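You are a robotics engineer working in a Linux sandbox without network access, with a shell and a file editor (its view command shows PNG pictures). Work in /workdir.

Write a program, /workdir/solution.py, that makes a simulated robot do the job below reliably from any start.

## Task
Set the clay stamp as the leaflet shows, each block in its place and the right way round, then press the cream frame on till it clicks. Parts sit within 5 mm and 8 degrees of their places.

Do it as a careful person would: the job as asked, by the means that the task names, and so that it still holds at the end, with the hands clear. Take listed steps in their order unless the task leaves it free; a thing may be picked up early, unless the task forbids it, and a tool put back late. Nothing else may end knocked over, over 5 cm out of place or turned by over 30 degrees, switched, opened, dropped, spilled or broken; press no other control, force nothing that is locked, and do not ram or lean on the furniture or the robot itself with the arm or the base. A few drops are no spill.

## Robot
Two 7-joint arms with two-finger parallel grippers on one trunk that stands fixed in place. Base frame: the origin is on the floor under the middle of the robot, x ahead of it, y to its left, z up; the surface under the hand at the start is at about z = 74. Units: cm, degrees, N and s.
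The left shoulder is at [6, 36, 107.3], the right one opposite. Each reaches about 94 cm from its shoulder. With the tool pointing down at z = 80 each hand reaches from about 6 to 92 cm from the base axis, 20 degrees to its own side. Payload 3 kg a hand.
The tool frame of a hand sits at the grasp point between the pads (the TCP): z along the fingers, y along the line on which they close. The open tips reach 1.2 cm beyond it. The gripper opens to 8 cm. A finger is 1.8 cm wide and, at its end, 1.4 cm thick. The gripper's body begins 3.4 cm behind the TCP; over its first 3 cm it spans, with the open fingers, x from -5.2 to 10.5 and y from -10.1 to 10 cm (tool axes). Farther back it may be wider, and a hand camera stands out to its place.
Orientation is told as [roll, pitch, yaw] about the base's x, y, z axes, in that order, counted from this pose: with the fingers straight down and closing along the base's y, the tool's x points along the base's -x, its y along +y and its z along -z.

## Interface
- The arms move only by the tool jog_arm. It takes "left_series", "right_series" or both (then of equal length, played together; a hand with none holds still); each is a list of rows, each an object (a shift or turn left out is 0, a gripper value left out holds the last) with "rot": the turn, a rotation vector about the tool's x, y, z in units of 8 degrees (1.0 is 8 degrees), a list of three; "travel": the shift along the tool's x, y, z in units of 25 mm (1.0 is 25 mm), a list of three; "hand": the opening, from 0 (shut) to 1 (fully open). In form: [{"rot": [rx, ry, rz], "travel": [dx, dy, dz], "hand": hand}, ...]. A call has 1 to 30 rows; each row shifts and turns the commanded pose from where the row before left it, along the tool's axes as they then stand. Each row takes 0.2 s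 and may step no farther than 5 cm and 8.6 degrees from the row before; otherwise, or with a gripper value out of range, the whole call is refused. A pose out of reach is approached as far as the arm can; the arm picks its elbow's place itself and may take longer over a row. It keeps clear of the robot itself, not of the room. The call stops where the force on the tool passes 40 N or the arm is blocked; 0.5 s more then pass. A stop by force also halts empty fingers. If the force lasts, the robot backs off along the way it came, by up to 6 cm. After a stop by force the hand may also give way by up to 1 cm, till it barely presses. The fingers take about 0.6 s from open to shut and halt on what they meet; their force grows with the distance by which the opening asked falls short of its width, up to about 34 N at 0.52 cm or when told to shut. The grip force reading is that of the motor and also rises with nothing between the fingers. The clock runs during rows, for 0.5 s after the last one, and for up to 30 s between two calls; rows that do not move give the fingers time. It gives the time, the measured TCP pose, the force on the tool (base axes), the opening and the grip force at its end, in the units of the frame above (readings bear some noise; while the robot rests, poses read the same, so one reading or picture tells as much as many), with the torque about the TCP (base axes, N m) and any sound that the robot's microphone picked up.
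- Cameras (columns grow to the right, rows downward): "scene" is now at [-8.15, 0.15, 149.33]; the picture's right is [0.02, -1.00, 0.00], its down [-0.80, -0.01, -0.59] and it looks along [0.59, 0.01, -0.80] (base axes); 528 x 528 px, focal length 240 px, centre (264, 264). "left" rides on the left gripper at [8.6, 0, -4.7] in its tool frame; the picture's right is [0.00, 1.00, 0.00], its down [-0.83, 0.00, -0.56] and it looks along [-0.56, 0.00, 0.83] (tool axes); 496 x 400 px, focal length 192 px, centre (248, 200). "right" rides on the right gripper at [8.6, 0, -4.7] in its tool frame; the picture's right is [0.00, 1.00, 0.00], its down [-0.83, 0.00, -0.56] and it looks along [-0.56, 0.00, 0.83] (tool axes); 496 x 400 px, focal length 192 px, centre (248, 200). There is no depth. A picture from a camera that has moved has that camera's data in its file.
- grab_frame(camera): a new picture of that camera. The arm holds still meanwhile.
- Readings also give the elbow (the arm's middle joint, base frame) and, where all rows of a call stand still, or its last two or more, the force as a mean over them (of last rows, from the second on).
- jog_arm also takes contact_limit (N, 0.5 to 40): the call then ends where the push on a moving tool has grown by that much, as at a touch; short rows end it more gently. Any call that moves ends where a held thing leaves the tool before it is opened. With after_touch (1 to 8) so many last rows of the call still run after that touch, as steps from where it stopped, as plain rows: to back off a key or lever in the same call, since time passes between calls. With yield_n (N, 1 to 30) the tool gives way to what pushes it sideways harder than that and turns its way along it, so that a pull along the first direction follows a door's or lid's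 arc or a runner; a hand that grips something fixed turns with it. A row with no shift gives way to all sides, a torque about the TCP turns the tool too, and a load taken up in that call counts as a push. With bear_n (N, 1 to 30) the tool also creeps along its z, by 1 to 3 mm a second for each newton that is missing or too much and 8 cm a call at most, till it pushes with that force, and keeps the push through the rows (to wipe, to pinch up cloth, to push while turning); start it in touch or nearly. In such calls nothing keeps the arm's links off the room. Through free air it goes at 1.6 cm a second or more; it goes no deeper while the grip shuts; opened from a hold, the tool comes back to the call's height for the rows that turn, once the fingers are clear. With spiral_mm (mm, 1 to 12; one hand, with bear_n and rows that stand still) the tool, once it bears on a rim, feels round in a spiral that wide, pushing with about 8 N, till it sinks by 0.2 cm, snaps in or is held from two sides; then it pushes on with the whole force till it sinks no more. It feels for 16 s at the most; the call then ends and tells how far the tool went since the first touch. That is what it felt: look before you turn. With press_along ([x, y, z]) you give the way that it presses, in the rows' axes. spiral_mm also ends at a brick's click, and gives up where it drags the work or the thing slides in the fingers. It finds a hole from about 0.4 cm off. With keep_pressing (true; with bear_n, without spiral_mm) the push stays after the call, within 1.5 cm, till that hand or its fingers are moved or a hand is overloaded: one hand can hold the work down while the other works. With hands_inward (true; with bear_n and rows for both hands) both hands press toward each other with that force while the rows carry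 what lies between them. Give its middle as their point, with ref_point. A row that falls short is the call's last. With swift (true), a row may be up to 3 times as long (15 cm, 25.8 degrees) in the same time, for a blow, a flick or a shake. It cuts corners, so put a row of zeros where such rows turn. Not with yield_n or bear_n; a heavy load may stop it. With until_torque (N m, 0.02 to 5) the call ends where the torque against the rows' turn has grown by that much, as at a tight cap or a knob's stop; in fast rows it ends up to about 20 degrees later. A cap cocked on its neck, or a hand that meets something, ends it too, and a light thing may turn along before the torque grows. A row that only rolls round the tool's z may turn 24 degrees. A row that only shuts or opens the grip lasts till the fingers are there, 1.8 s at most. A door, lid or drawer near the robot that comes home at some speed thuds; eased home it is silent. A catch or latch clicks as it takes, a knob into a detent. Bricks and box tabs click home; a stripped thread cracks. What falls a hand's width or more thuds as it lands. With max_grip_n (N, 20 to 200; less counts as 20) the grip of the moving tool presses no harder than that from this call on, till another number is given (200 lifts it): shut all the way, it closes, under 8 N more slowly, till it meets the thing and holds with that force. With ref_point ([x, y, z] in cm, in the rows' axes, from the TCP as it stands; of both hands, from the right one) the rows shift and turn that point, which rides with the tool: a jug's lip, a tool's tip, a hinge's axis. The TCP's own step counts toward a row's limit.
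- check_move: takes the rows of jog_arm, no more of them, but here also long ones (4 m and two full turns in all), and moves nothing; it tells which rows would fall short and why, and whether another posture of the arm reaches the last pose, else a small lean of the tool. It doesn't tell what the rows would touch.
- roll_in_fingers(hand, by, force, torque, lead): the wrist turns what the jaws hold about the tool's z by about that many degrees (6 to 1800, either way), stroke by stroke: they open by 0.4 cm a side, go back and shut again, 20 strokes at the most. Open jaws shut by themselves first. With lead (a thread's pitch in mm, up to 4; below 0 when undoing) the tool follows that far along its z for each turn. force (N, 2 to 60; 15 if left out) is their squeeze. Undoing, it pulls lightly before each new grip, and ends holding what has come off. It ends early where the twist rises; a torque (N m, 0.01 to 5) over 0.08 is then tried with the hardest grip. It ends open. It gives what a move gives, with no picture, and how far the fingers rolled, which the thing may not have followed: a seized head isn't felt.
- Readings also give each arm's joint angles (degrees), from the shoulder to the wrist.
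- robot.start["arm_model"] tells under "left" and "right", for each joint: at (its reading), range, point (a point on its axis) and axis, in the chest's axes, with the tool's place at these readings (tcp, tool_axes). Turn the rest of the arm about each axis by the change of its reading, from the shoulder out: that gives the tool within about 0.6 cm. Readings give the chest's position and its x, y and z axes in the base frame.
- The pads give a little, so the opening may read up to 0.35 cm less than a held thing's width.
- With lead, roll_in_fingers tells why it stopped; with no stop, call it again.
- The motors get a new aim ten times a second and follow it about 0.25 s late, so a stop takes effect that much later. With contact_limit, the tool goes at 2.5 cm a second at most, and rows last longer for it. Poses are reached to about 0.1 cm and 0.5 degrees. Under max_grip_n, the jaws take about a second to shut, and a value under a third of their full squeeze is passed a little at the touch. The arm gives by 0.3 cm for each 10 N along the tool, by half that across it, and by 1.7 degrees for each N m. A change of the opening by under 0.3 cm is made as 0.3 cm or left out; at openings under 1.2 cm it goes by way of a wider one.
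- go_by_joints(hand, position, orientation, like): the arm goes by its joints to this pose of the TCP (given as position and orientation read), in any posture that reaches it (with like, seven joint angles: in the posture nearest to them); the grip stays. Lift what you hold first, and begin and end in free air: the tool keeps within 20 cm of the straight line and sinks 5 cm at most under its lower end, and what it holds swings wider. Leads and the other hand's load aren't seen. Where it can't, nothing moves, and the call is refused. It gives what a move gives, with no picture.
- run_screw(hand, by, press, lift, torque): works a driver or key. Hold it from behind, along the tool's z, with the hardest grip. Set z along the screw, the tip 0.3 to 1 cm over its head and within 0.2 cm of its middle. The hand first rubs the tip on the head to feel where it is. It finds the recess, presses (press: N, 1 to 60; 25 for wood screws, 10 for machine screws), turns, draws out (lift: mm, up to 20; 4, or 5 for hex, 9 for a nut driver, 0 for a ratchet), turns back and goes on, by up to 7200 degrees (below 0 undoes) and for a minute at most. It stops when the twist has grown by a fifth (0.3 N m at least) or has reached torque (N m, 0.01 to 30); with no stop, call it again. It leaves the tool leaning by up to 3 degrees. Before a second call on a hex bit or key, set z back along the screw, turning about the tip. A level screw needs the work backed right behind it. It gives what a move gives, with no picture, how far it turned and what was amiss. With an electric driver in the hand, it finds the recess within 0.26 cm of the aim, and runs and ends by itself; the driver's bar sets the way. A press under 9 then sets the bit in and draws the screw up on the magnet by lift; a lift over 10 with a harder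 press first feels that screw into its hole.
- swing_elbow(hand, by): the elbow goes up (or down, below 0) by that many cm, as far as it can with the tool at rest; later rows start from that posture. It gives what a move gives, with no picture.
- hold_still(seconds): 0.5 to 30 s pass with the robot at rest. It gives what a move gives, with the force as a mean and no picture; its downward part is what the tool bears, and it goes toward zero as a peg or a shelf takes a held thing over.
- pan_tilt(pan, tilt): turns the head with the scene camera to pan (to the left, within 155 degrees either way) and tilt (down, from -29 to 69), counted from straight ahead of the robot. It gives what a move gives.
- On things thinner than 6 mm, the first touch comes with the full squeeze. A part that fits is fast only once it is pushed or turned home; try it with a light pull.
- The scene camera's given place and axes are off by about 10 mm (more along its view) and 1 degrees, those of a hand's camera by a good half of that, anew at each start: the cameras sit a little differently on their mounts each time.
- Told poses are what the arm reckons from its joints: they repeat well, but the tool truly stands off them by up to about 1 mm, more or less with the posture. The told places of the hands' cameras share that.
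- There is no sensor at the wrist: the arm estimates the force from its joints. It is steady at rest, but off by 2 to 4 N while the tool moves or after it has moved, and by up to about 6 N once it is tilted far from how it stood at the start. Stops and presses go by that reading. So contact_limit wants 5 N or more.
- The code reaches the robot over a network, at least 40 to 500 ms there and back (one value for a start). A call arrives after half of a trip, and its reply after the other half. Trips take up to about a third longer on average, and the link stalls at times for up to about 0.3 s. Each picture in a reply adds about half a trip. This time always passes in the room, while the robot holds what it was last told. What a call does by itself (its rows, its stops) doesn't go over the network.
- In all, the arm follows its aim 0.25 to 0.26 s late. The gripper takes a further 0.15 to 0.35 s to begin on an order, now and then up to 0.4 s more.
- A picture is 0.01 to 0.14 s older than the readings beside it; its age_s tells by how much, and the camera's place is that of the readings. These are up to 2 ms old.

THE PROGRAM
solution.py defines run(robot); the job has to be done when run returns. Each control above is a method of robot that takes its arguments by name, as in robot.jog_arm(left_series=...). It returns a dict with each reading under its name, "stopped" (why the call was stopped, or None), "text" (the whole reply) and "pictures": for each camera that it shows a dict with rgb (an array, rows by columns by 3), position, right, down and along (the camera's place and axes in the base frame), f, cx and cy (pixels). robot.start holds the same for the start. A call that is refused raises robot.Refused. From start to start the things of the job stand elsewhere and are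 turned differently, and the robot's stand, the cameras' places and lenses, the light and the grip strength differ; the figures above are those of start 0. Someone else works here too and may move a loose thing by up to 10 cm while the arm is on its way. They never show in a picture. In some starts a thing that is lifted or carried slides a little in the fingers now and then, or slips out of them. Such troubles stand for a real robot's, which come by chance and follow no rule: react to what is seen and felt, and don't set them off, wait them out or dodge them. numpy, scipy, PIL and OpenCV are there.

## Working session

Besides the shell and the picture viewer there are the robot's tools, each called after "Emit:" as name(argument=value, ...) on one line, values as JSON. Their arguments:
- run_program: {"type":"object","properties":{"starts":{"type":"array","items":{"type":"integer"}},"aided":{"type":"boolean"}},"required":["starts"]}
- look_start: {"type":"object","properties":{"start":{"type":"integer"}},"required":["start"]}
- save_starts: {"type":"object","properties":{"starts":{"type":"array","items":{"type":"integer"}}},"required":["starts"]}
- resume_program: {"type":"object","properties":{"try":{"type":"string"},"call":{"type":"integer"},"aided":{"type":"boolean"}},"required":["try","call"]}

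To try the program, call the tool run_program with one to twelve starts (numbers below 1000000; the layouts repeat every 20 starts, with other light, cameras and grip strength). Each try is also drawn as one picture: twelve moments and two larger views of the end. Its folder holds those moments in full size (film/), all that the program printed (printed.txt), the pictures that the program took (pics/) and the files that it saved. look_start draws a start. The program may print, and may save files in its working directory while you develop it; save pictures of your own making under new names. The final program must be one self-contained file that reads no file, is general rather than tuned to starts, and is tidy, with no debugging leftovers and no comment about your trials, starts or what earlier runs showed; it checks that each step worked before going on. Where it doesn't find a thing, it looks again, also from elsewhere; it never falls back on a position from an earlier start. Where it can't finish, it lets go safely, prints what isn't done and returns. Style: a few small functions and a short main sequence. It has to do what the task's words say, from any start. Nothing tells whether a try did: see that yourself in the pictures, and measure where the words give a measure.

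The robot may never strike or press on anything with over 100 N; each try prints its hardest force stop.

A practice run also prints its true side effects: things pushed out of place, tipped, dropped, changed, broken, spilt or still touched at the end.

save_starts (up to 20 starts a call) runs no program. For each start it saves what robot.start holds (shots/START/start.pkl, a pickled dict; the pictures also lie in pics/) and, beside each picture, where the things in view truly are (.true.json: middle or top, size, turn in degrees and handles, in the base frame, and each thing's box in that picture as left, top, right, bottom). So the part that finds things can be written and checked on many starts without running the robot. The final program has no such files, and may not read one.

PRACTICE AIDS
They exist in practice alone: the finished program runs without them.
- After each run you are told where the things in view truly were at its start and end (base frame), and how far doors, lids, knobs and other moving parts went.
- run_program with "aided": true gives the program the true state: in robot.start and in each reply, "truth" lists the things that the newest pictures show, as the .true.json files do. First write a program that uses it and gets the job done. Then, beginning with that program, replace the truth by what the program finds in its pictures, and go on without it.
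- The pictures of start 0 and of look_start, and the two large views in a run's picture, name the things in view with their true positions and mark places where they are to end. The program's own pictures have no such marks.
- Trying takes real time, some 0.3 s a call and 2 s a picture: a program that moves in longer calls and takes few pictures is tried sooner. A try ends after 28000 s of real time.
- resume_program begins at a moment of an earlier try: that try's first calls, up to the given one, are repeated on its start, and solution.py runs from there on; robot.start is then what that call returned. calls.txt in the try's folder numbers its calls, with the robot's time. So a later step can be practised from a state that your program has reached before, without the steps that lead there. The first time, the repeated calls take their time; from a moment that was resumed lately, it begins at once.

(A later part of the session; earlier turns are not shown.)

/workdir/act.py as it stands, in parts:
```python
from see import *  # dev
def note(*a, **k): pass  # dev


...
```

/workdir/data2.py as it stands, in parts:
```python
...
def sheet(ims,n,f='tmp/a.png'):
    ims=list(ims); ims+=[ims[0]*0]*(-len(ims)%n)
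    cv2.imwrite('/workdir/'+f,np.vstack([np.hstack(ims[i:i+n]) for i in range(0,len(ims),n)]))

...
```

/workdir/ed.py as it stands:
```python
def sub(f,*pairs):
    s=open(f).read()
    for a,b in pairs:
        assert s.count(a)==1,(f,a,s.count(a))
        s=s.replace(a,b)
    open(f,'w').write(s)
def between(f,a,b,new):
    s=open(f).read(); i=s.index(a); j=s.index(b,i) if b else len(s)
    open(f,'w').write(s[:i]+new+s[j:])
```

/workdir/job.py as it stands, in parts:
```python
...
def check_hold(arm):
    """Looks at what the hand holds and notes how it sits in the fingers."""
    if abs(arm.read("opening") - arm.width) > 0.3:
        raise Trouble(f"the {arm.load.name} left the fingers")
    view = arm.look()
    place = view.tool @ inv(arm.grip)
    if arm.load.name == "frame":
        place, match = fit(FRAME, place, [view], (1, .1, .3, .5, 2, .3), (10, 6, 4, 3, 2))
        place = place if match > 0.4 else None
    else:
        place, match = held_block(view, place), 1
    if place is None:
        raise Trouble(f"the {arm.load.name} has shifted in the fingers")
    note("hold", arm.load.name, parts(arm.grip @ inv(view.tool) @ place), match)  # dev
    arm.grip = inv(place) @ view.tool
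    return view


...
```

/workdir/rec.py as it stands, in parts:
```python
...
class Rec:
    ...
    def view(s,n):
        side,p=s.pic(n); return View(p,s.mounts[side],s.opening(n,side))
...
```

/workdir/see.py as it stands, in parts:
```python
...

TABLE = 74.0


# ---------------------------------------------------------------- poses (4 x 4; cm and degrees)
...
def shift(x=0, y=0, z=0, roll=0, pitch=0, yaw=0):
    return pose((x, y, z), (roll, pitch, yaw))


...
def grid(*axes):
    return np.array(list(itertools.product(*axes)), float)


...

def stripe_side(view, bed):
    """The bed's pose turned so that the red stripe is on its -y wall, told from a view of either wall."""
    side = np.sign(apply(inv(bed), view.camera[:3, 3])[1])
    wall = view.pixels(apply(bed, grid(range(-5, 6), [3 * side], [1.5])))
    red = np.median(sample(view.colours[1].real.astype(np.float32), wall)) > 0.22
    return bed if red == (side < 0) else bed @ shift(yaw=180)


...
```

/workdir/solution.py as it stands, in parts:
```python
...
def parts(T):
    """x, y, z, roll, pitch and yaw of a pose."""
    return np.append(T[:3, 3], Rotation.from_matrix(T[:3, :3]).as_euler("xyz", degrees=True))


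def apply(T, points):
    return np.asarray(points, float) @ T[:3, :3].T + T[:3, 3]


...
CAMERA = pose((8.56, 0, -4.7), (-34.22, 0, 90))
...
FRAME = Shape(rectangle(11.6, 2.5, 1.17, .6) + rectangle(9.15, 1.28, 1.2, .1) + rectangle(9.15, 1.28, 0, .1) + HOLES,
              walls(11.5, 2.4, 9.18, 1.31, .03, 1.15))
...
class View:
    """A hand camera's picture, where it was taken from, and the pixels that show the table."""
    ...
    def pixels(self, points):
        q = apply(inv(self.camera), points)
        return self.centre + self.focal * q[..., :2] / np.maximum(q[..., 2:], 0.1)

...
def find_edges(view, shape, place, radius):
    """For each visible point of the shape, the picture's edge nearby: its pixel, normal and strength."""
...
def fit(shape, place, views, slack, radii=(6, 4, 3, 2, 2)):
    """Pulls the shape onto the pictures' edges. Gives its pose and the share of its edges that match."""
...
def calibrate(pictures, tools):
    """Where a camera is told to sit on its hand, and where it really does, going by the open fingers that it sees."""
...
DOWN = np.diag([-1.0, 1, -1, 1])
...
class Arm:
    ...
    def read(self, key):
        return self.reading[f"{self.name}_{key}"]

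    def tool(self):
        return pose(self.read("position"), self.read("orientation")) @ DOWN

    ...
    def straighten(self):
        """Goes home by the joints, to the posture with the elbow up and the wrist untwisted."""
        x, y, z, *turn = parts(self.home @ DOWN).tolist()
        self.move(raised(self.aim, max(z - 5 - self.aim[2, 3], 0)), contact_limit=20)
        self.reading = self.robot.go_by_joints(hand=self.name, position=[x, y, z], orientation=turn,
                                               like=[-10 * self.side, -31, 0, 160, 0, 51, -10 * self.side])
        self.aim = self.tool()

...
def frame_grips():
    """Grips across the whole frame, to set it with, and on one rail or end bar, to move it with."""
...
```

View /workdir/runs/031_start389/film.png

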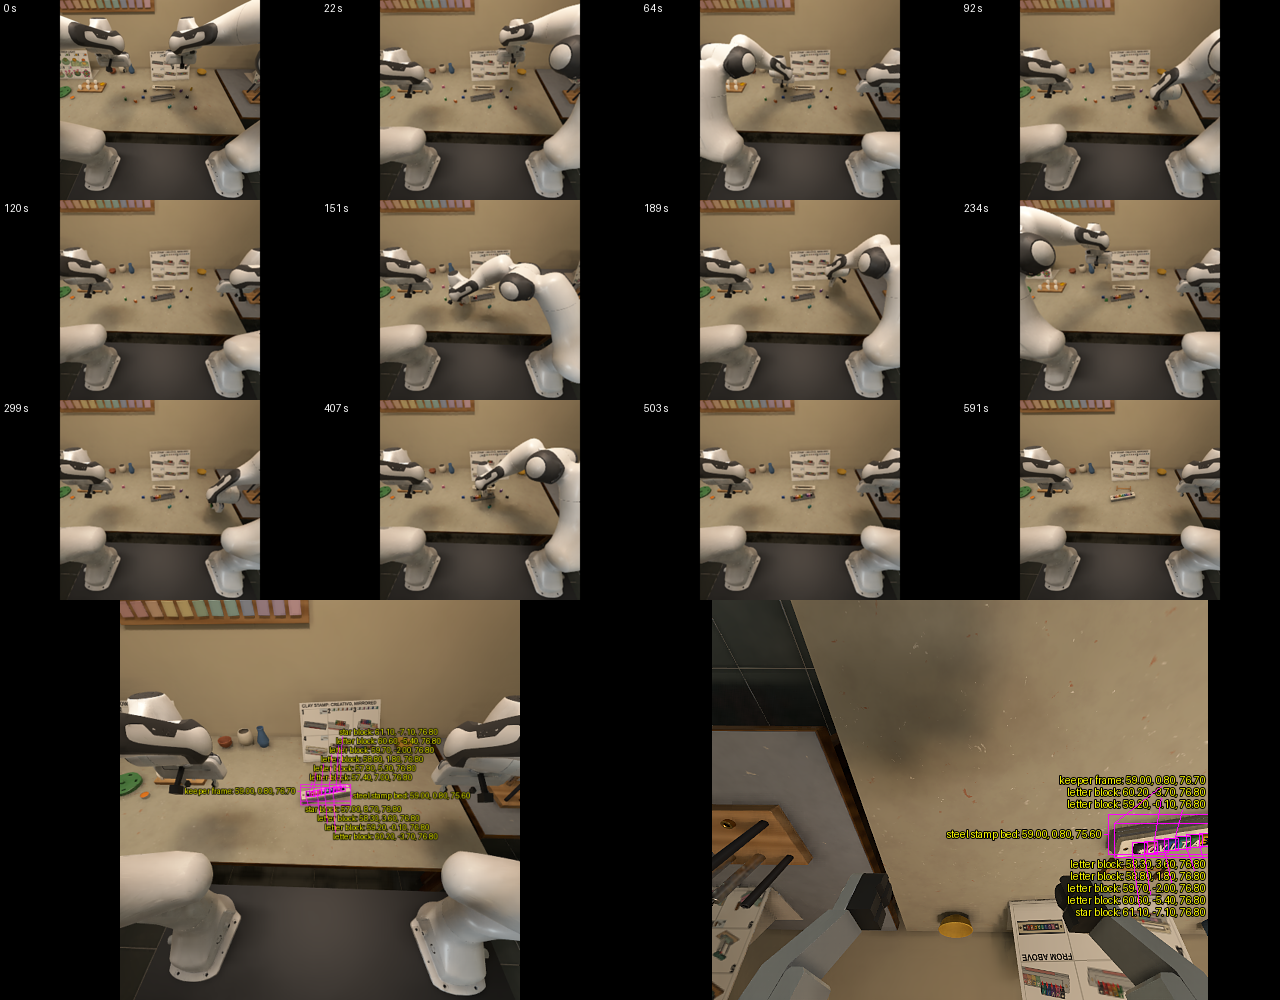

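```bash
cd /workdir && ls runs/031_start389; grep -n -B6 -A10 go_by runs/031_start389/calls.txt | awk '{print $1,$2,$4}' | tr '\n' ';' | cut -c1-2500; echo; grep -c go_by runs/031_*/calls.txt; grep -l "no way" runs/*/printed.txt
```

```text
calls.txt
film
film.png
pics
printed.txt
solution.py
19-19 36.8 jog_arm;20-20 37.1 grab_frame;21-21 43.0 jog_arm;22-22 43.4 grab_frame;23-23 58.1 jog_arm;24-24 59.1 jog_arm;25:25 61.2 go_by_joints;26-26 63.9 jog_arm;27-27 64.2 grab_frame;28-28 65.9 jog_arm;29-29 68.5 jog_arm;30-30 69.9 jog_arm;31-31 71.7 jog_arm;32-32 74.6 jog_arm;33-33 75.0 grab_frame;34-34 76.8 jog_arm;35-35 80.8 jog_arm;--  ;51-51 110.6 jog_arm;52-52 113.2 jog_arm;53-53 114.4 jog_arm;54-54 116.0 jog_arm;55-55 119.8 jog_arm;56-56 120.8 jog_arm;57:57 122.2 go_by_joints;58-58 125.1 jog_arm;59-59 125.4 grab_frame;60-60 127.7 jog_arm;61-61 130.3 jog_arm;62-62 131.8 jog_arm;63-63 133.4 jog_arm;64-64 134.8 jog_arm;65-65 139.9 jog_arm;66-66 141.2 jog_arm;67-67 142.8 jog_arm;--  ;78-78 167.0 jog_arm;79-79 169.7 jog_arm;80-80 171.0 jog_arm;81-81 172.6 jog_arm;82-82 176.4 jog_arm;83-83 177.4 jog_arm;84:84 179.4 go_by_joints;85-85 182.0 jog_arm;86-86 182.3 grab_frame;87-87 183.7 jog_arm;88-88 186.4 jog_arm;89-89 187.8 jog_arm;90-90 189.5 jog_arm;91-91 193.9 jog_arm;92-92 194.2 grab_frame;93-93 195.9 jog_arm;94-94 199.8 jog_arm;95-95 201.8 jog_arm;96-96 203.2 jog_arm;97-97 204.8 jog_arm;98-98 208.9 jog_arm;99-99 210.7 jog_arm;100:100 212.7 go_by_joints;101-101 216.3 jog_arm;102-102 216.6 grab_frame;103-103 218.1 jog_arm;104-104 220.7 jog_arm;105-105 222.2 jog_arm;106-106 223.8 jog_arm;107-107 227.7 jog_arm;108-108 229.4 jog_arm;109-109 229.8 grab_frame;110-110 231.5 jog_arm;--  ;161-161 345.4 grab_frame;162-162 347.9 jog_arm;163-163 348.2 grab_frame;164-164 350.8 jog_arm;165-165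 351.8 jog_arm;166-166 352.8 jog_arm;167:167 357.6 go_by_joints;168-168 359.8 jog_arm;169-169 360.1 grab_frame;170-170 362.4 jog_arm;171-171 362.7 grab_frame;172-172 365.3 jog_arm;173-173 365.6 grab_frame;174-174 367.9 jog_arm;175-175 368.2 grab_frame;176-176 385.5 jog_arm;177-177 385.8 grab_frame;--  ;256-256 546.6 jog_arm;257-257 548.2 jog_arm;258-258 551.5 jog_arm;259-259 551.8 grab_frame;260-260 557.4 jog_arm;261-261 558.4 jog_arm;262:262 560.3 go_by_joints;263-263 563.8 jog_arm;264-264 564.1 grab_frame;265-265 565.6 jog_arm;266-266 568.3 jog_arm;267-267 570.2 jog_arm;268-268 571.8 jog_arm;269-269 573.7 jog_arm;270-270 574.0 grab_frame;271-271 575.2 jog_arm;272-272 579.2 jog_arm;

runs/031_start200/calls.txt:4
runs/031_start221/calls.txt:6
runs/031_start242/calls.txt:3
runs/031_start263/calls.txt:5
runs/031_start284/calls.txt:4
runs/031_start305/calls.txt:4
runs/031_start326/calls.txt:3
runs/031_start347/calls.txt:4
runs/031_start368/calls.txt:5
runs/031_start389/calls.txt:6
runs/031_start389/printed.txt
```

```bash
cd /workdir && sed -n 105,168p runs/031_start389/calls.txt | tr '\n' ';'; echo; ls runs/031_start389/pics | tr '\n' ' '; echo; tail -45 runs/031_start200/calls.txt | tr '\n' ';'; ls runs/031_start200/pics | grep png | tail -18 | tr '\n' ' '
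```

```text
105 222.2 s jog_arm;106 223.8 s jog_arm;107 227.7 s jog_arm;108 229.4 s jog_arm;109 229.8 s grab_frame;110 231.5 s jog_arm;111 231.8 s grab_frame;112 234.4 s jog_arm;113 234.7 s grab_frame;114 237.0 s jog_arm;115 237.3 s grab_frame;116 239.9 s jog_arm;117 242.1 s jog_arm;118 242.4 s grab_frame;119 244.7 s jog_arm;120 245.2 s grab_frame;121 247.7 s jog_arm;122 247.9 s grab_frame;123 249.7 s jog_arm;124 250.1 s grab_frame;125 266.7 s jog_arm;126 267.0 s grab_frame;127 276.7 s jog_arm;128 277.0 s grab_frame;129 280.7 s jog_arm;130 281.1 s grab_frame;131 282.4 s jog_arm;132 282.7 s grab_frame;133 287.1 s jog_arm;134 288.1 s jog_arm;135 290.7 s jog_arm;136 292.6 s jog_arm;137 294.4 s jog_arm;138 299.0 s jog_arm;139 304.4 s jog_arm;140 305.6 s jog_arm;141 307.2 s jog_arm;142 310.4 s jog_arm;143 310.8 s grab_frame;144 313.6 s jog_arm;145 314.0 s grab_frame;146 315.7 s jog_arm;147 318.4 s jog_arm;148 319.6 s jog_arm;149 321.2 s jog_arm;150 325.7 s jog_arm;151 330.8 s jog_arm;152 331.9 s jog_arm;153 333.6 s jog_arm;154 335.7 s jog_arm;155 336.8 s jog_arm;156 339.3 s jog_arm;157 339.6 s grab_frame;158 342.1 s jog_arm;159 342.4 s grab_frame;160 344.9 s jog_arm;161 345.4 s grab_frame;162 347.9 s jog_arm;163 348.2 s grab_frame;164 350.8 s jog_arm;165 351.8 s jog_arm;166 352.8 s jog_arm;167 357.6 s go_by_joints;168 359.8 s jog_arm;
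000_left.json 000_left.png 000_right.json 000_right.png 000_scene.json 000_scene.png 004_left.json 004_left.png 006_left.json 006_left.png 009_left.json 009_left.png 011_left.json 011_left.png 015_right.json 015_right.png 017_right.json 017_right.png 020_right.json 020_right.png 022_right.json 022_right.png 025_right.json 025_right.png 028_right.json 028_right.png 035_left.json 035_left.png 042_left.json 042_left.png 054_right.json 054_right.png 056_right.json 056_right.png 064_right.json 064_right.png 076_left.json 076_left.png 090_right.json 090_right.png 098_right.json 098_right.png 110_right.json 110_right.png 117_right.json 117_right.png 129_left.json 129_left.png 137_left.json 137_left.png 139_left.json 139_left.png 142_left.json 142_left.png 144_left.json 144_left.png 147_right.json 147_right.png 149_right.json 149_right.png 152_right.json 152_right.png 154_right.json 154_right.png 157_right.json 157_right.png 159_right.json 159_right.png 161_right.json 161_right.png 164_right.json 164_right.png 176_right.json 176_right.png 178_right.json 178_right.png 193_left.json 193_left.png 195_left.json 195_left.png 197_left.json 197_left.png 199_left.json 199_left.png 206_right.json 206_right.png 208_right.json 208_right.png 210_right.json 210_right.png 212_right.json 212_right.png 215_right.json 215_right.png 217_right.json 217_right.png 223_right.json 223_right.png 231_right.json 231_right.png 238_right.json 238_right.png 246_left.json 246_left.png 253_left.json 253_left.png 262_right.json 262_right.png 268_right.json 268_right.png 277_left.json 277_left.png 283_left.json 283_left.png 291_left.json 291_left.png 297_left.json 297_left.png 303_left.json 303_left.png 309_left.json 309_left.png 315_left.json 315_left.png 
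182 341.3 s jog_arm;183 341.5 s grab_frame;184 344.8 s jog_arm;185 349.7 s jog_arm;186 350.9 s jog_arm;187 352.4 s jog_arm;188 355.7 s jog_arm;189 356.6 s jog_arm;190 357.9 s go_by_joints;191 360.0 s jog_arm;192 360.1 s grab_frame;193 361.7 s jog_arm;194 361.8 s grab_frame;195 363.3 s jog_arm;196 363.5 s grab_frame;197 364.8 s jog_arm;198 364.9 s grab_frame;199 368.0 s jog_arm;200 370.2 s jog_arm;201 370.4 s grab_frame;202 371.7 s jog_arm;203 371.8 s grab_frame;204 373.5 s jog_arm;205 373.6 s grab_frame;206 375.2 s jog_arm;207 375.3 s grab_frame;208 389.0 s jog_arm;209 389.2 s grab_frame;210 390.2 s jog_arm;211 390.4 s grab_frame;212 392.6 s jog_arm;213 392.8 s grab_frame;214 394.1 s jog_arm;215 396.5 s jog_arm;216 398.3 s jog_arm;217 399.8 s jog_arm;218 403.2 s jog_arm;219 403.4 s grab_frame;220 404.3 s jog_arm;221 408.2 s jog_arm;222 411.6 s jog_arm;223 412.8 s jog_arm;224 414.2 s jog_arm;225 415.9 s jog_arm;226 418.1 s jog_arm;187_right.png 195_right.png 201_right.png 208_right.png 210_right.png 216_right.png 226_left.png 228_left.png 231_left.png 233_left.png 236_right.png 238_right.png 240_right.png 242_right.png 245_right.png 247_right.png 249_right.png 255_right.png 
```

```bash
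cd /workdir && cp solution.py tmp/final_031.py && python build.py && cat >> solution.py <<'E'

def run(robot):
    for s in ("left", "right"):
        print(s, [robot.start.get(f"{s}_{k}") for k in ("position", "orientation", "joint angles")])
    arm = Arm(robot, "left", 1)
    for i in range(2):
        try:
            arm.straighten(); print("ok", arm.read("joint angles"))
        except robot.Refused as e:
            print("refused", e, arm.read("joint angles"), arm.read("position"))
E
python - <<'E'
import cv2,numpy as np
d='/workdir/runs/031_start200/pics/'
cv2.imwrite('/workdir/tmp/a.png',np.hstack([cv2.imread(d+n)[::-1,::-1] for n in ('210_right.png','216_right.png','255_right.png')]))
E
```

```text
1210 lines dev
```

Emit:
resume_program(try="031_start389", call=154)

```text
start 389: the program ran to its end; ended at 341 s after 4 calls; force stops 0; side effects: none; picture: runs/032_start389/film.png
truly, at the start (base frame, cm): steel stamp bed middle [59.0, 0.8, 75.6], turned 105.0 degrees; star block middle [67.2, 18.6, 75.6], turned -177.0 degrees; letter block middle [47.2, -28.0, 75.6], turned 97.0 degrees; letter block middle [53.2, 25.8, 75.6], turned -37.0 degrees; letter block middle [70.5, -28.1, 75.6], turned -116.0 degrees; letter block middle [55.9, 35.8, 75.6], turned -69.0 degrees; letter block middle [47.9, -5.6, 75.6], turned 42.0 degrees; letter block middle [58.5, 19.4, 75.6], turned -178.0 degrees; letter block middle [67.9, -17.6, 75.6], turned 45.0 degrees; letter block middle [72.5, 42.4, 75.6], turned 17.0 degrees; star block middle [59.8, -22.5, 75.6], turned 162.0 degrees; keeper frame middle [71.9, -0.1, 75.8], turned -92.0 degrees; frame rest middle [71.9, -0.1, 74.6], turned -92.0 degrees; stamp leaflet middle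 [95.2, -6.5, 87.3], turned -84.0 degrees
truly, at the end (base frame, cm): steel stamp bed middle [59.0, 0.8, 75.6], turned 105.0 degrees; star block middle [57.0, 8.7, 76.8], turned 105.0 degrees; letter block middle [57.4, 7.0, 76.8], turned 105.0 degrees; letter block middle [57.9, 5.2, 76.8], turned 104.0 degrees; letter block middle [58.4, 3.4, 76.8], turned 104.0 degrees; letter block middle [45.8, -39.9, 75.6], turned 179.0 degrees; letter block middle [47.9, -5.6, 75.6], turned 42.0 degrees; letter block middle [58.5, 19.4, 75.6], turned -178.0 degrees; letter block middle [67.9, -17.6, 75.6], turned 45.0 degrees; letter block middle [72.5, 42.4, 75.6], turned 17.0 degrees; star block middle [59.8, -22.5, 75.6], turned 162.0 degrees; keeper frame middle [71.9, -0.1, 75.8], turned -92.0 degrees; small clay petal middle [67.8, 67.8, 77.5], turned -90.0 degrees
left [[40.05, 41.99, 99.95], [0.2, -0.2, 0.1], [-4.9, -31.1, -5.3, 160.4, -3.8, 50.5, -7.0]]
right [[39.97, -41.9, 99.93], [-0.3, 0.1, -0.2], [116.0, 50.4, -125.5, 157.4, 43.3, 65.2, -43.6]]
ok [-9.4, -31.2, -0.6, 160.4, -0.6, 50.7, -9.5]
ok [-9.3, -31.2, -0.6, 160.4, -0.6, 50.7, -9.4]
```

View /workdir/tmp/a.png

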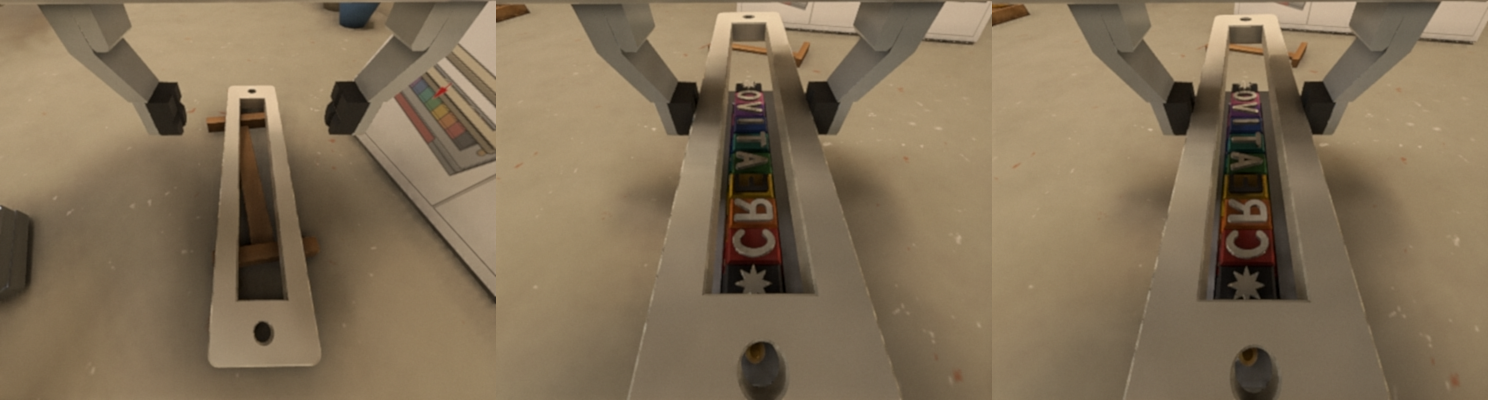

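```bash
cd /workdir && python build.py && cat >> solution.py <<'E'

def run(robot):
    arm = Arm(robot, "right", -1)
    for i in range(4):
        try:
            arm.straighten(); print("ok", arm.read("joint angles")); break
        except robot.Refused as e:
            print("refused", e, arm.read("joint angles"), arm.read("position"))
E
cat > a8.py <<'E'
from rec import *
import json
d='/workdir/runs/031_start200/pics/'
def pic(n):
    j=json.load(open(d+n+'.json')); return dict(j,rgb=cv2.imread(d+n+'.png')[...,::-1])
names=sorted(f[:-4] for f in __import__('os').listdir(d) if f.endswith('right.png'))
ps=[pic(n) for n in names[1:5]]
def told(p):
    T=np.eye(4); T[:3,:3]=Rotation.from_matrix(np.array([p[k] for k in ("right","down","along")]).T).as_matrix(); T[:3,3]=p['position']; return T
mounts,share=calibrate(ps,[told(p)@inv(CAMERA) for p in ps]); print(parts(inv(CAMERA)@mounts[1]).round(2),share)
ims=[]
for n in ('216_right','255_right'):
    v=View(pic(n),mounts,4.93)
    for g in frame_grips():
        q=parts(g.tool@DOWN)
        if g.width==5 and g.cost<1.3 and abs(q[4])<1 and abs(q[5])>90:
            p,m=fit(FRAME,v.tool@inv(g.tool),[v],(1,.1,.3,.5,2,.3),(10,6,4,3,2)); print(n,q.round(1),parts(g.tool@inv(v.tool)@p).round(2),round(m,3))
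            im=cv2.resize(v.rgb[...,::-1],None,fx=2.5,fy=2.5,interpolation=cv2.INTER_CUBIC).clip(0,255).astype(np.uint8)
            seen,at,nr,st=find_edges(v,FRAME,p,2)
            for a,q,s in zip(v.pixels(apply(p,FRAME.points[seen])),at,st):
                cv2.circle(im,tuple(int(x) for x in (a+.5)*2.5),2,(0,255,0) if s*np.exp(-norm(a-q)**2)>.4 else (0,0,255),-1)
            ims.append(np.ascontiguousarray(im[::-1,::-1][:,280:1000]))
sheet(ims,2)
E
python a8.py; grep -h "hold frame" runs/02[2-9]_*/log.txt runs/030*/log.txt | awk '{print $NF}' | sort -n | head -12 | tr '\n' ' '
```

```text
1210 lines dev
[ 0.35  0.19  0.21 -0.1   0.23  0.09] 0.8600113829206785
216_right [  1.5   0.    1.3   0.    0.  180. ] [-0.07 -0.01  0.09  0.15  0.43 -0.15] 0.358
255_right [  1.5   0.    1.3   0.    0.  180. ] [ 0.04 -0.01  0.02 -0.08  0.83 -0.08] 0.439
0.48 0.50 0.51 0.52 0.53 0.54 0.55 0.56 0.56 0.57 0.57 0.58 
```

Emit:
resume_program(try="031_start389", call=154)

```text
start 389: the program ran to its end; ended at 342 s after 2 calls; force stops 0; side effects: none; picture: runs/033_start389/film.png
truly, at the start (base frame, cm): steel stamp bed middle [59.0, 0.8, 75.6], turned 105.0 degrees; star block middle [67.2, 18.6, 75.6], turned -177.0 degrees; letter block middle [47.2, -28.0, 75.6], turned 97.0 degrees; letter block middle [53.2, 25.8, 75.6], turned -37.0 degrees; letter block middle [70.5, -28.1, 75.6], turned -116.0 degrees; letter block middle [55.9, 35.8, 75.6], turned -69.0 degrees; letter block middle [47.9, -5.6, 75.6], turned 42.0 degrees; letter block middle [58.5, 19.4, 75.6], turned -178.0 degrees; letter block middle [67.9, -17.6, 75.6], turned 45.0 degrees; letter block middle [72.5, 42.4, 75.6], turned 17.0 degrees; star block middle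 [59.8, -22.5, 75.6], turned 162.0 degrees; keeper frame middle [71.9, -0.1, 75.8], turned -92.0 degrees; frame rest middle [71.9, -0.1, 74.6], turned -92.0 degrees; stamp leaflet middle [95.2, -6.5, 87.3], turned -84.0 degrees
truly, at the end (base frame, cm): steel stamp bed middle [59.0, 0.8, 75.6], turned 105.0 degrees; star block middle [57.0, 8.7, 76.8], turned 105.0 degrees; letter block middle [57.4, 7.0, 76.8], turned 105.0 degrees; letter block middle [57.9, 5.2, 76.8], turned 104.0 degrees; letter block middle [58.4, 3.4, 76.8], turned 104.0 degrees; letter block middle [45.8, -39.9, 75.6], turned 179.0 degrees; letter block middle [47.9, -5.6, 75.6], turned 42.0 degrees; letter block middle [58.5, 19.4, 75.6], turned -178.0 degrees; letter block middle [67.9, -17.6, 75.6], turned 45.0 degrees; letter block middle [72.5, 42.4, 75.6], turned 17.0 degrees; star block middle [59.8, -22.5, 75.6], turned 162.0 degrees; keeper frame middle [71.9, -0.1, 75.8], turned -92.0 degrees; small clay petal middle [67.8, 67.8, 77.5], turned -90.0 degrees
ok [0.3, -31.5, -10.9, 160.2, -7.4, 51.0, -4.3]
```

View /workdir/tmp/a.png

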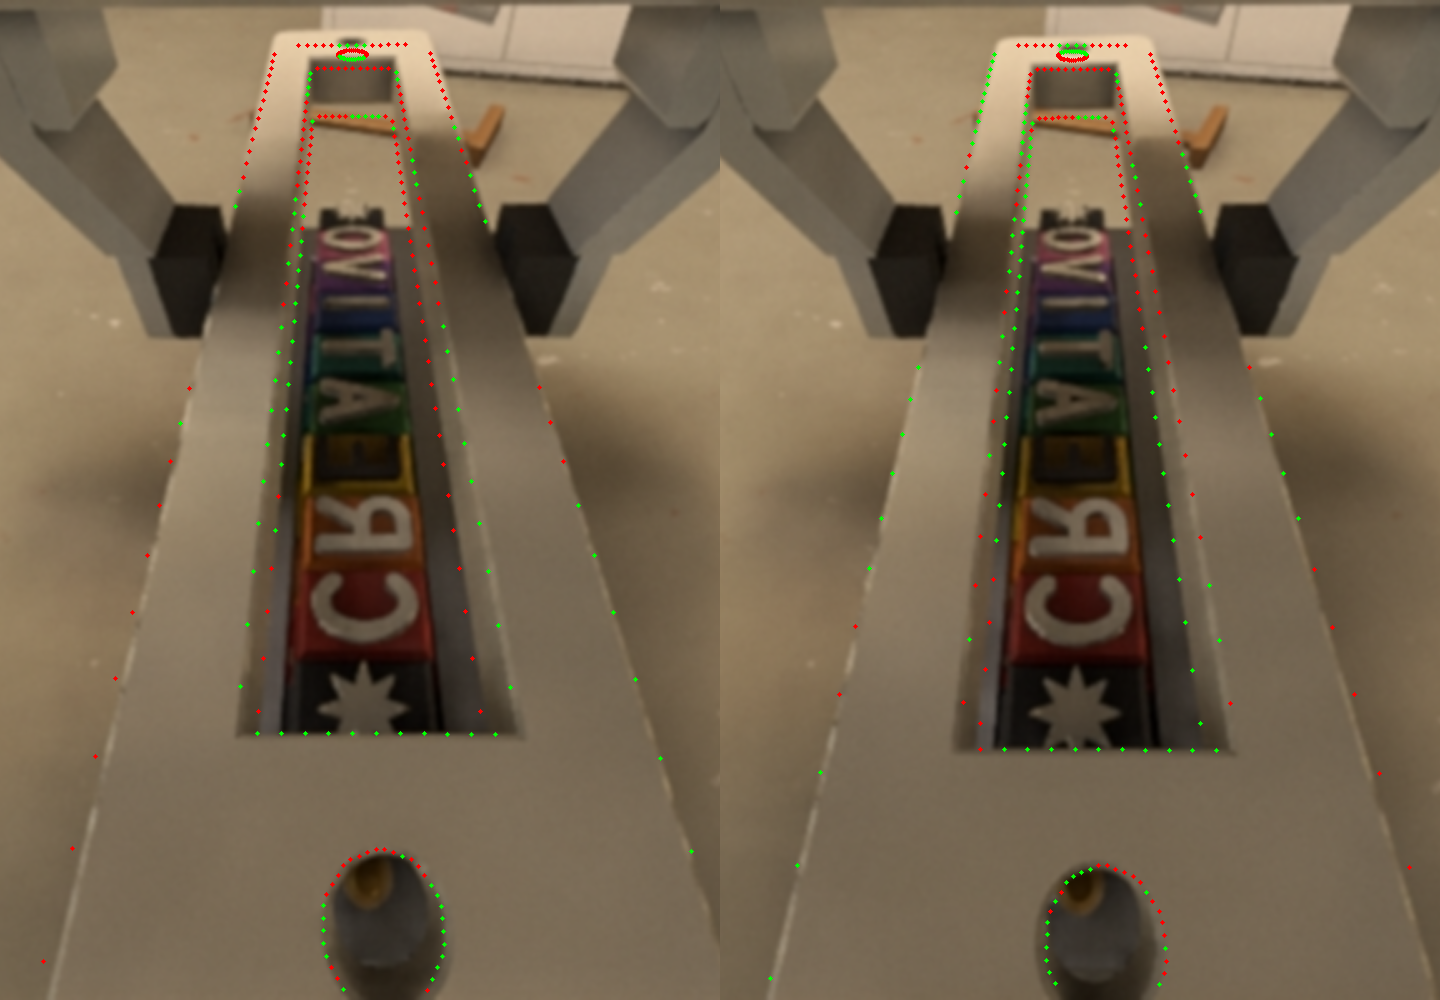

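```bash
cd /workdir && cat > a9.py <<'E'
from rec import *
import glob,os
from multiprocessing import Pool
SL=(1,.1,.3,.5,2,.3)
def multi(v,place):
    return max((fit(FRAME,place@shift(z=z,pitch=p),[v],SL,(10,6,4,3,2)) for z,p in grid((0,.25,-.25),(0,1.2,-1.2))),key=lambda t:t[1])
def multi2(v,place):
    place,m=fit(FRAME,place,[v],SL,(10,6,4,3,2))
    return max((fit(FRAME,place@shift(z=z,pitch=p),[v],SL,(4,3,2)) for z,p in grid((0,.2,-.2),(0,1,-1))),key=lambda t:t[1])
def one(d):
    r=Rec(os.path.basename(d)); out=[]; tool=None
    for i,a,k in r.notes:
        if a[0]=='plan' and a[1]=='frame': tool=shift(*a[3])@inv(DOWN)
        if a[0]=='hold' and a[1]=='frame':
            v=r.view(i); place=v.tool@inv(tool)
            res=[fit(FRAME,place,[v],SL,(10,6,4,3,2)),multi(v,place),multi2(v,place)]
            out.append((os.path.basename(d),i,[np.append(parts(inv(place)@p),m) for p,m in res]))
    return out
if __name__=='__main__':
    with Pool(2) as p: al=[x for o in p.map(one,sorted(glob.glob('runs/02[6-8]_*')+glob.glob('runs/030*'))) for x in o]
    for j in range(3):
        e=np.array([x[2][j] for x in al]); print(len(e),'mean',e.mean(0).round(2),'sd',e.std(0).round(2),'min share',np.sort(e[:,6])[:4].round(2))
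    for x in al:
        if x[2][2][6]-x[2][0][6]>.04 or x[2][1][6]-x[2][0][6]>.04: print(x[:2],*[y.round(2) for y in x[2]],sep='\n   ')
E
python a9.py; sed -i 's/p,m=fit(FRAME,v.tool@inv(g.tool),\[v\],(1,.1,.3,.5,2,.3),(10,6,4,3,2)); print/from a9 import multi,multi2; print(multi(v,v.tool@inv(g.tool))[1]); p,m=multi2(v,v.tool@inv(g.tool)); print/' a8.py; python a8.py
```

```text
38 mean [ 0.01  0.    0.   -0.03 -0.12  0.04  0.62] sd [0.06 0.02 0.08 0.15 0.5  0.14 0.06] min share [0.5  0.51 0.52 0.53]
38 mean [ 0.01 -0.    0.01 -0.02 -0.12  0.04  0.63] sd [0.07 0.02 0.08 0.17 0.51 0.17 0.06] min share [0.52 0.53 0.56 0.56]
38 mean [ 0.01  0.    0.02 -0.04 -0.11  0.04  0.63] sd [0.07 0.02 0.1  0.25 0.57 0.18 0.05] min share [0.51 0.52 0.56 0.57]
('026_start102', 230)
   [-0.    0.01  0.04 -0.1  -0.49  0.09  0.61]
   [ 0.03 -0.01  0.1   0.23 -0.09  0.15  0.67]
   [ 0.02 -0.01  0.1   0.13 -0.08  0.15  0.67]
('026_start117', 219)
   [ 0.01 -0.01  0.01  0.24 -0.3   0.22  0.52]
   [ 0.13 -0.01  0.    0.33 -0.28  0.33  0.56]
   [ 0.12 -0.01  0.01  0.48 -0.19  0.33  0.57]
('028_start141', 225)
   [ 0.15  0.01 -0.3  -0.01 -2.27  0.03  0.56]
   [ 0.15  0.01 -0.3  -0.01 -2.27  0.03  0.56]
   [ 0.16  0.   -0.38  0.03 -2.73  0.05  0.64]
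('028_start154', 179)
   [-0.03 -0.   -0.13 -0.1   0.74  0.13  0.53]
   [ 0.05  0.01 -0.07 -0.35  1.21  0.06  0.61]
   [ 0.06  0.   -0.05 -0.4   1.32  0.08  0.61]
[ 0.35  0.19  0.21 -0.1   0.23  0.09] 0.8600113829206785
0.5736632566156642
216_right [  1.5   0.    1.3   0.    0.  180. ] [-0.05  0.    0.31  0.1   1.01 -0.06] 0.561
0.5917757199254848
255_right [  1.5   0.    1.3   0.    0.  180. ] [ 0.03  0.02  0.11 -0.24  1.33 -0.25] 0.593
```

```bash
cd /workdir && python - <<'E'
from ed import *
sub('see.py',
("TABLE = 74.0\n","TABLE = 74.0\ndef note(*a, **k): pass  # dev\n"),
('''def stripe_side(view, bed):''','''def held_frame(view, place):
    """How the frame has slid and tipped in the fingers; None if its edges aren't found there."""
    fits = [fit(FRAME, place @ shift(z=z, pitch=pitch), [view], (1, .1, .3, .5, 2, .3), (10, 6, 4, 3, 2))
            for z, pitch in grid((0, .25, -.25), (0, 1.2, -1.2))]
    place, share = max(fits, key=lambda t: t[1])
    note("held frame", share)  # dev
    return place if share > 0.4 else None


def stripe_side(view, bed):'''))
sub('act.py',("def note(*a, **k): pass  # dev\n",""))
between('job.py','    place = view.tool @ inv(arm.grip)\n    if arm.load.name == "frame":','    if place is None:','''    place = (held_frame if arm.load.name == "frame" else held_block)(view, view.tool @ inv(arm.grip))
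''')
sub('job.py',("inv(view.tool) @ place), match)  # dev","inv(view.tool) @ place), 1)  # dev"))
E
sed -n '/^def check_hold/,/^def release/p' job.py; python build.py
```

```text
def check_hold(arm):
    """Looks at what the hand holds and notes how it sits in the fingers."""
    if abs(arm.read("opening") - arm.width) > 0.3:
        raise Trouble(f"the {arm.load.name} left the fingers")
    view = arm.look()
    place = (held_frame if arm.load.name == "frame" else held_block)(view, view.tool @ inv(arm.grip))
    if place is None:
        raise Trouble(f"the {arm.load.name} has shifted in the fingers")
    note("hold", arm.load.name, parts(arm.grip @ inv(view.tool) @ place), 1)  # dev
    arm.grip = inv(place) @ view.tool
    return view


def release(arm):
1214 lines dev
```

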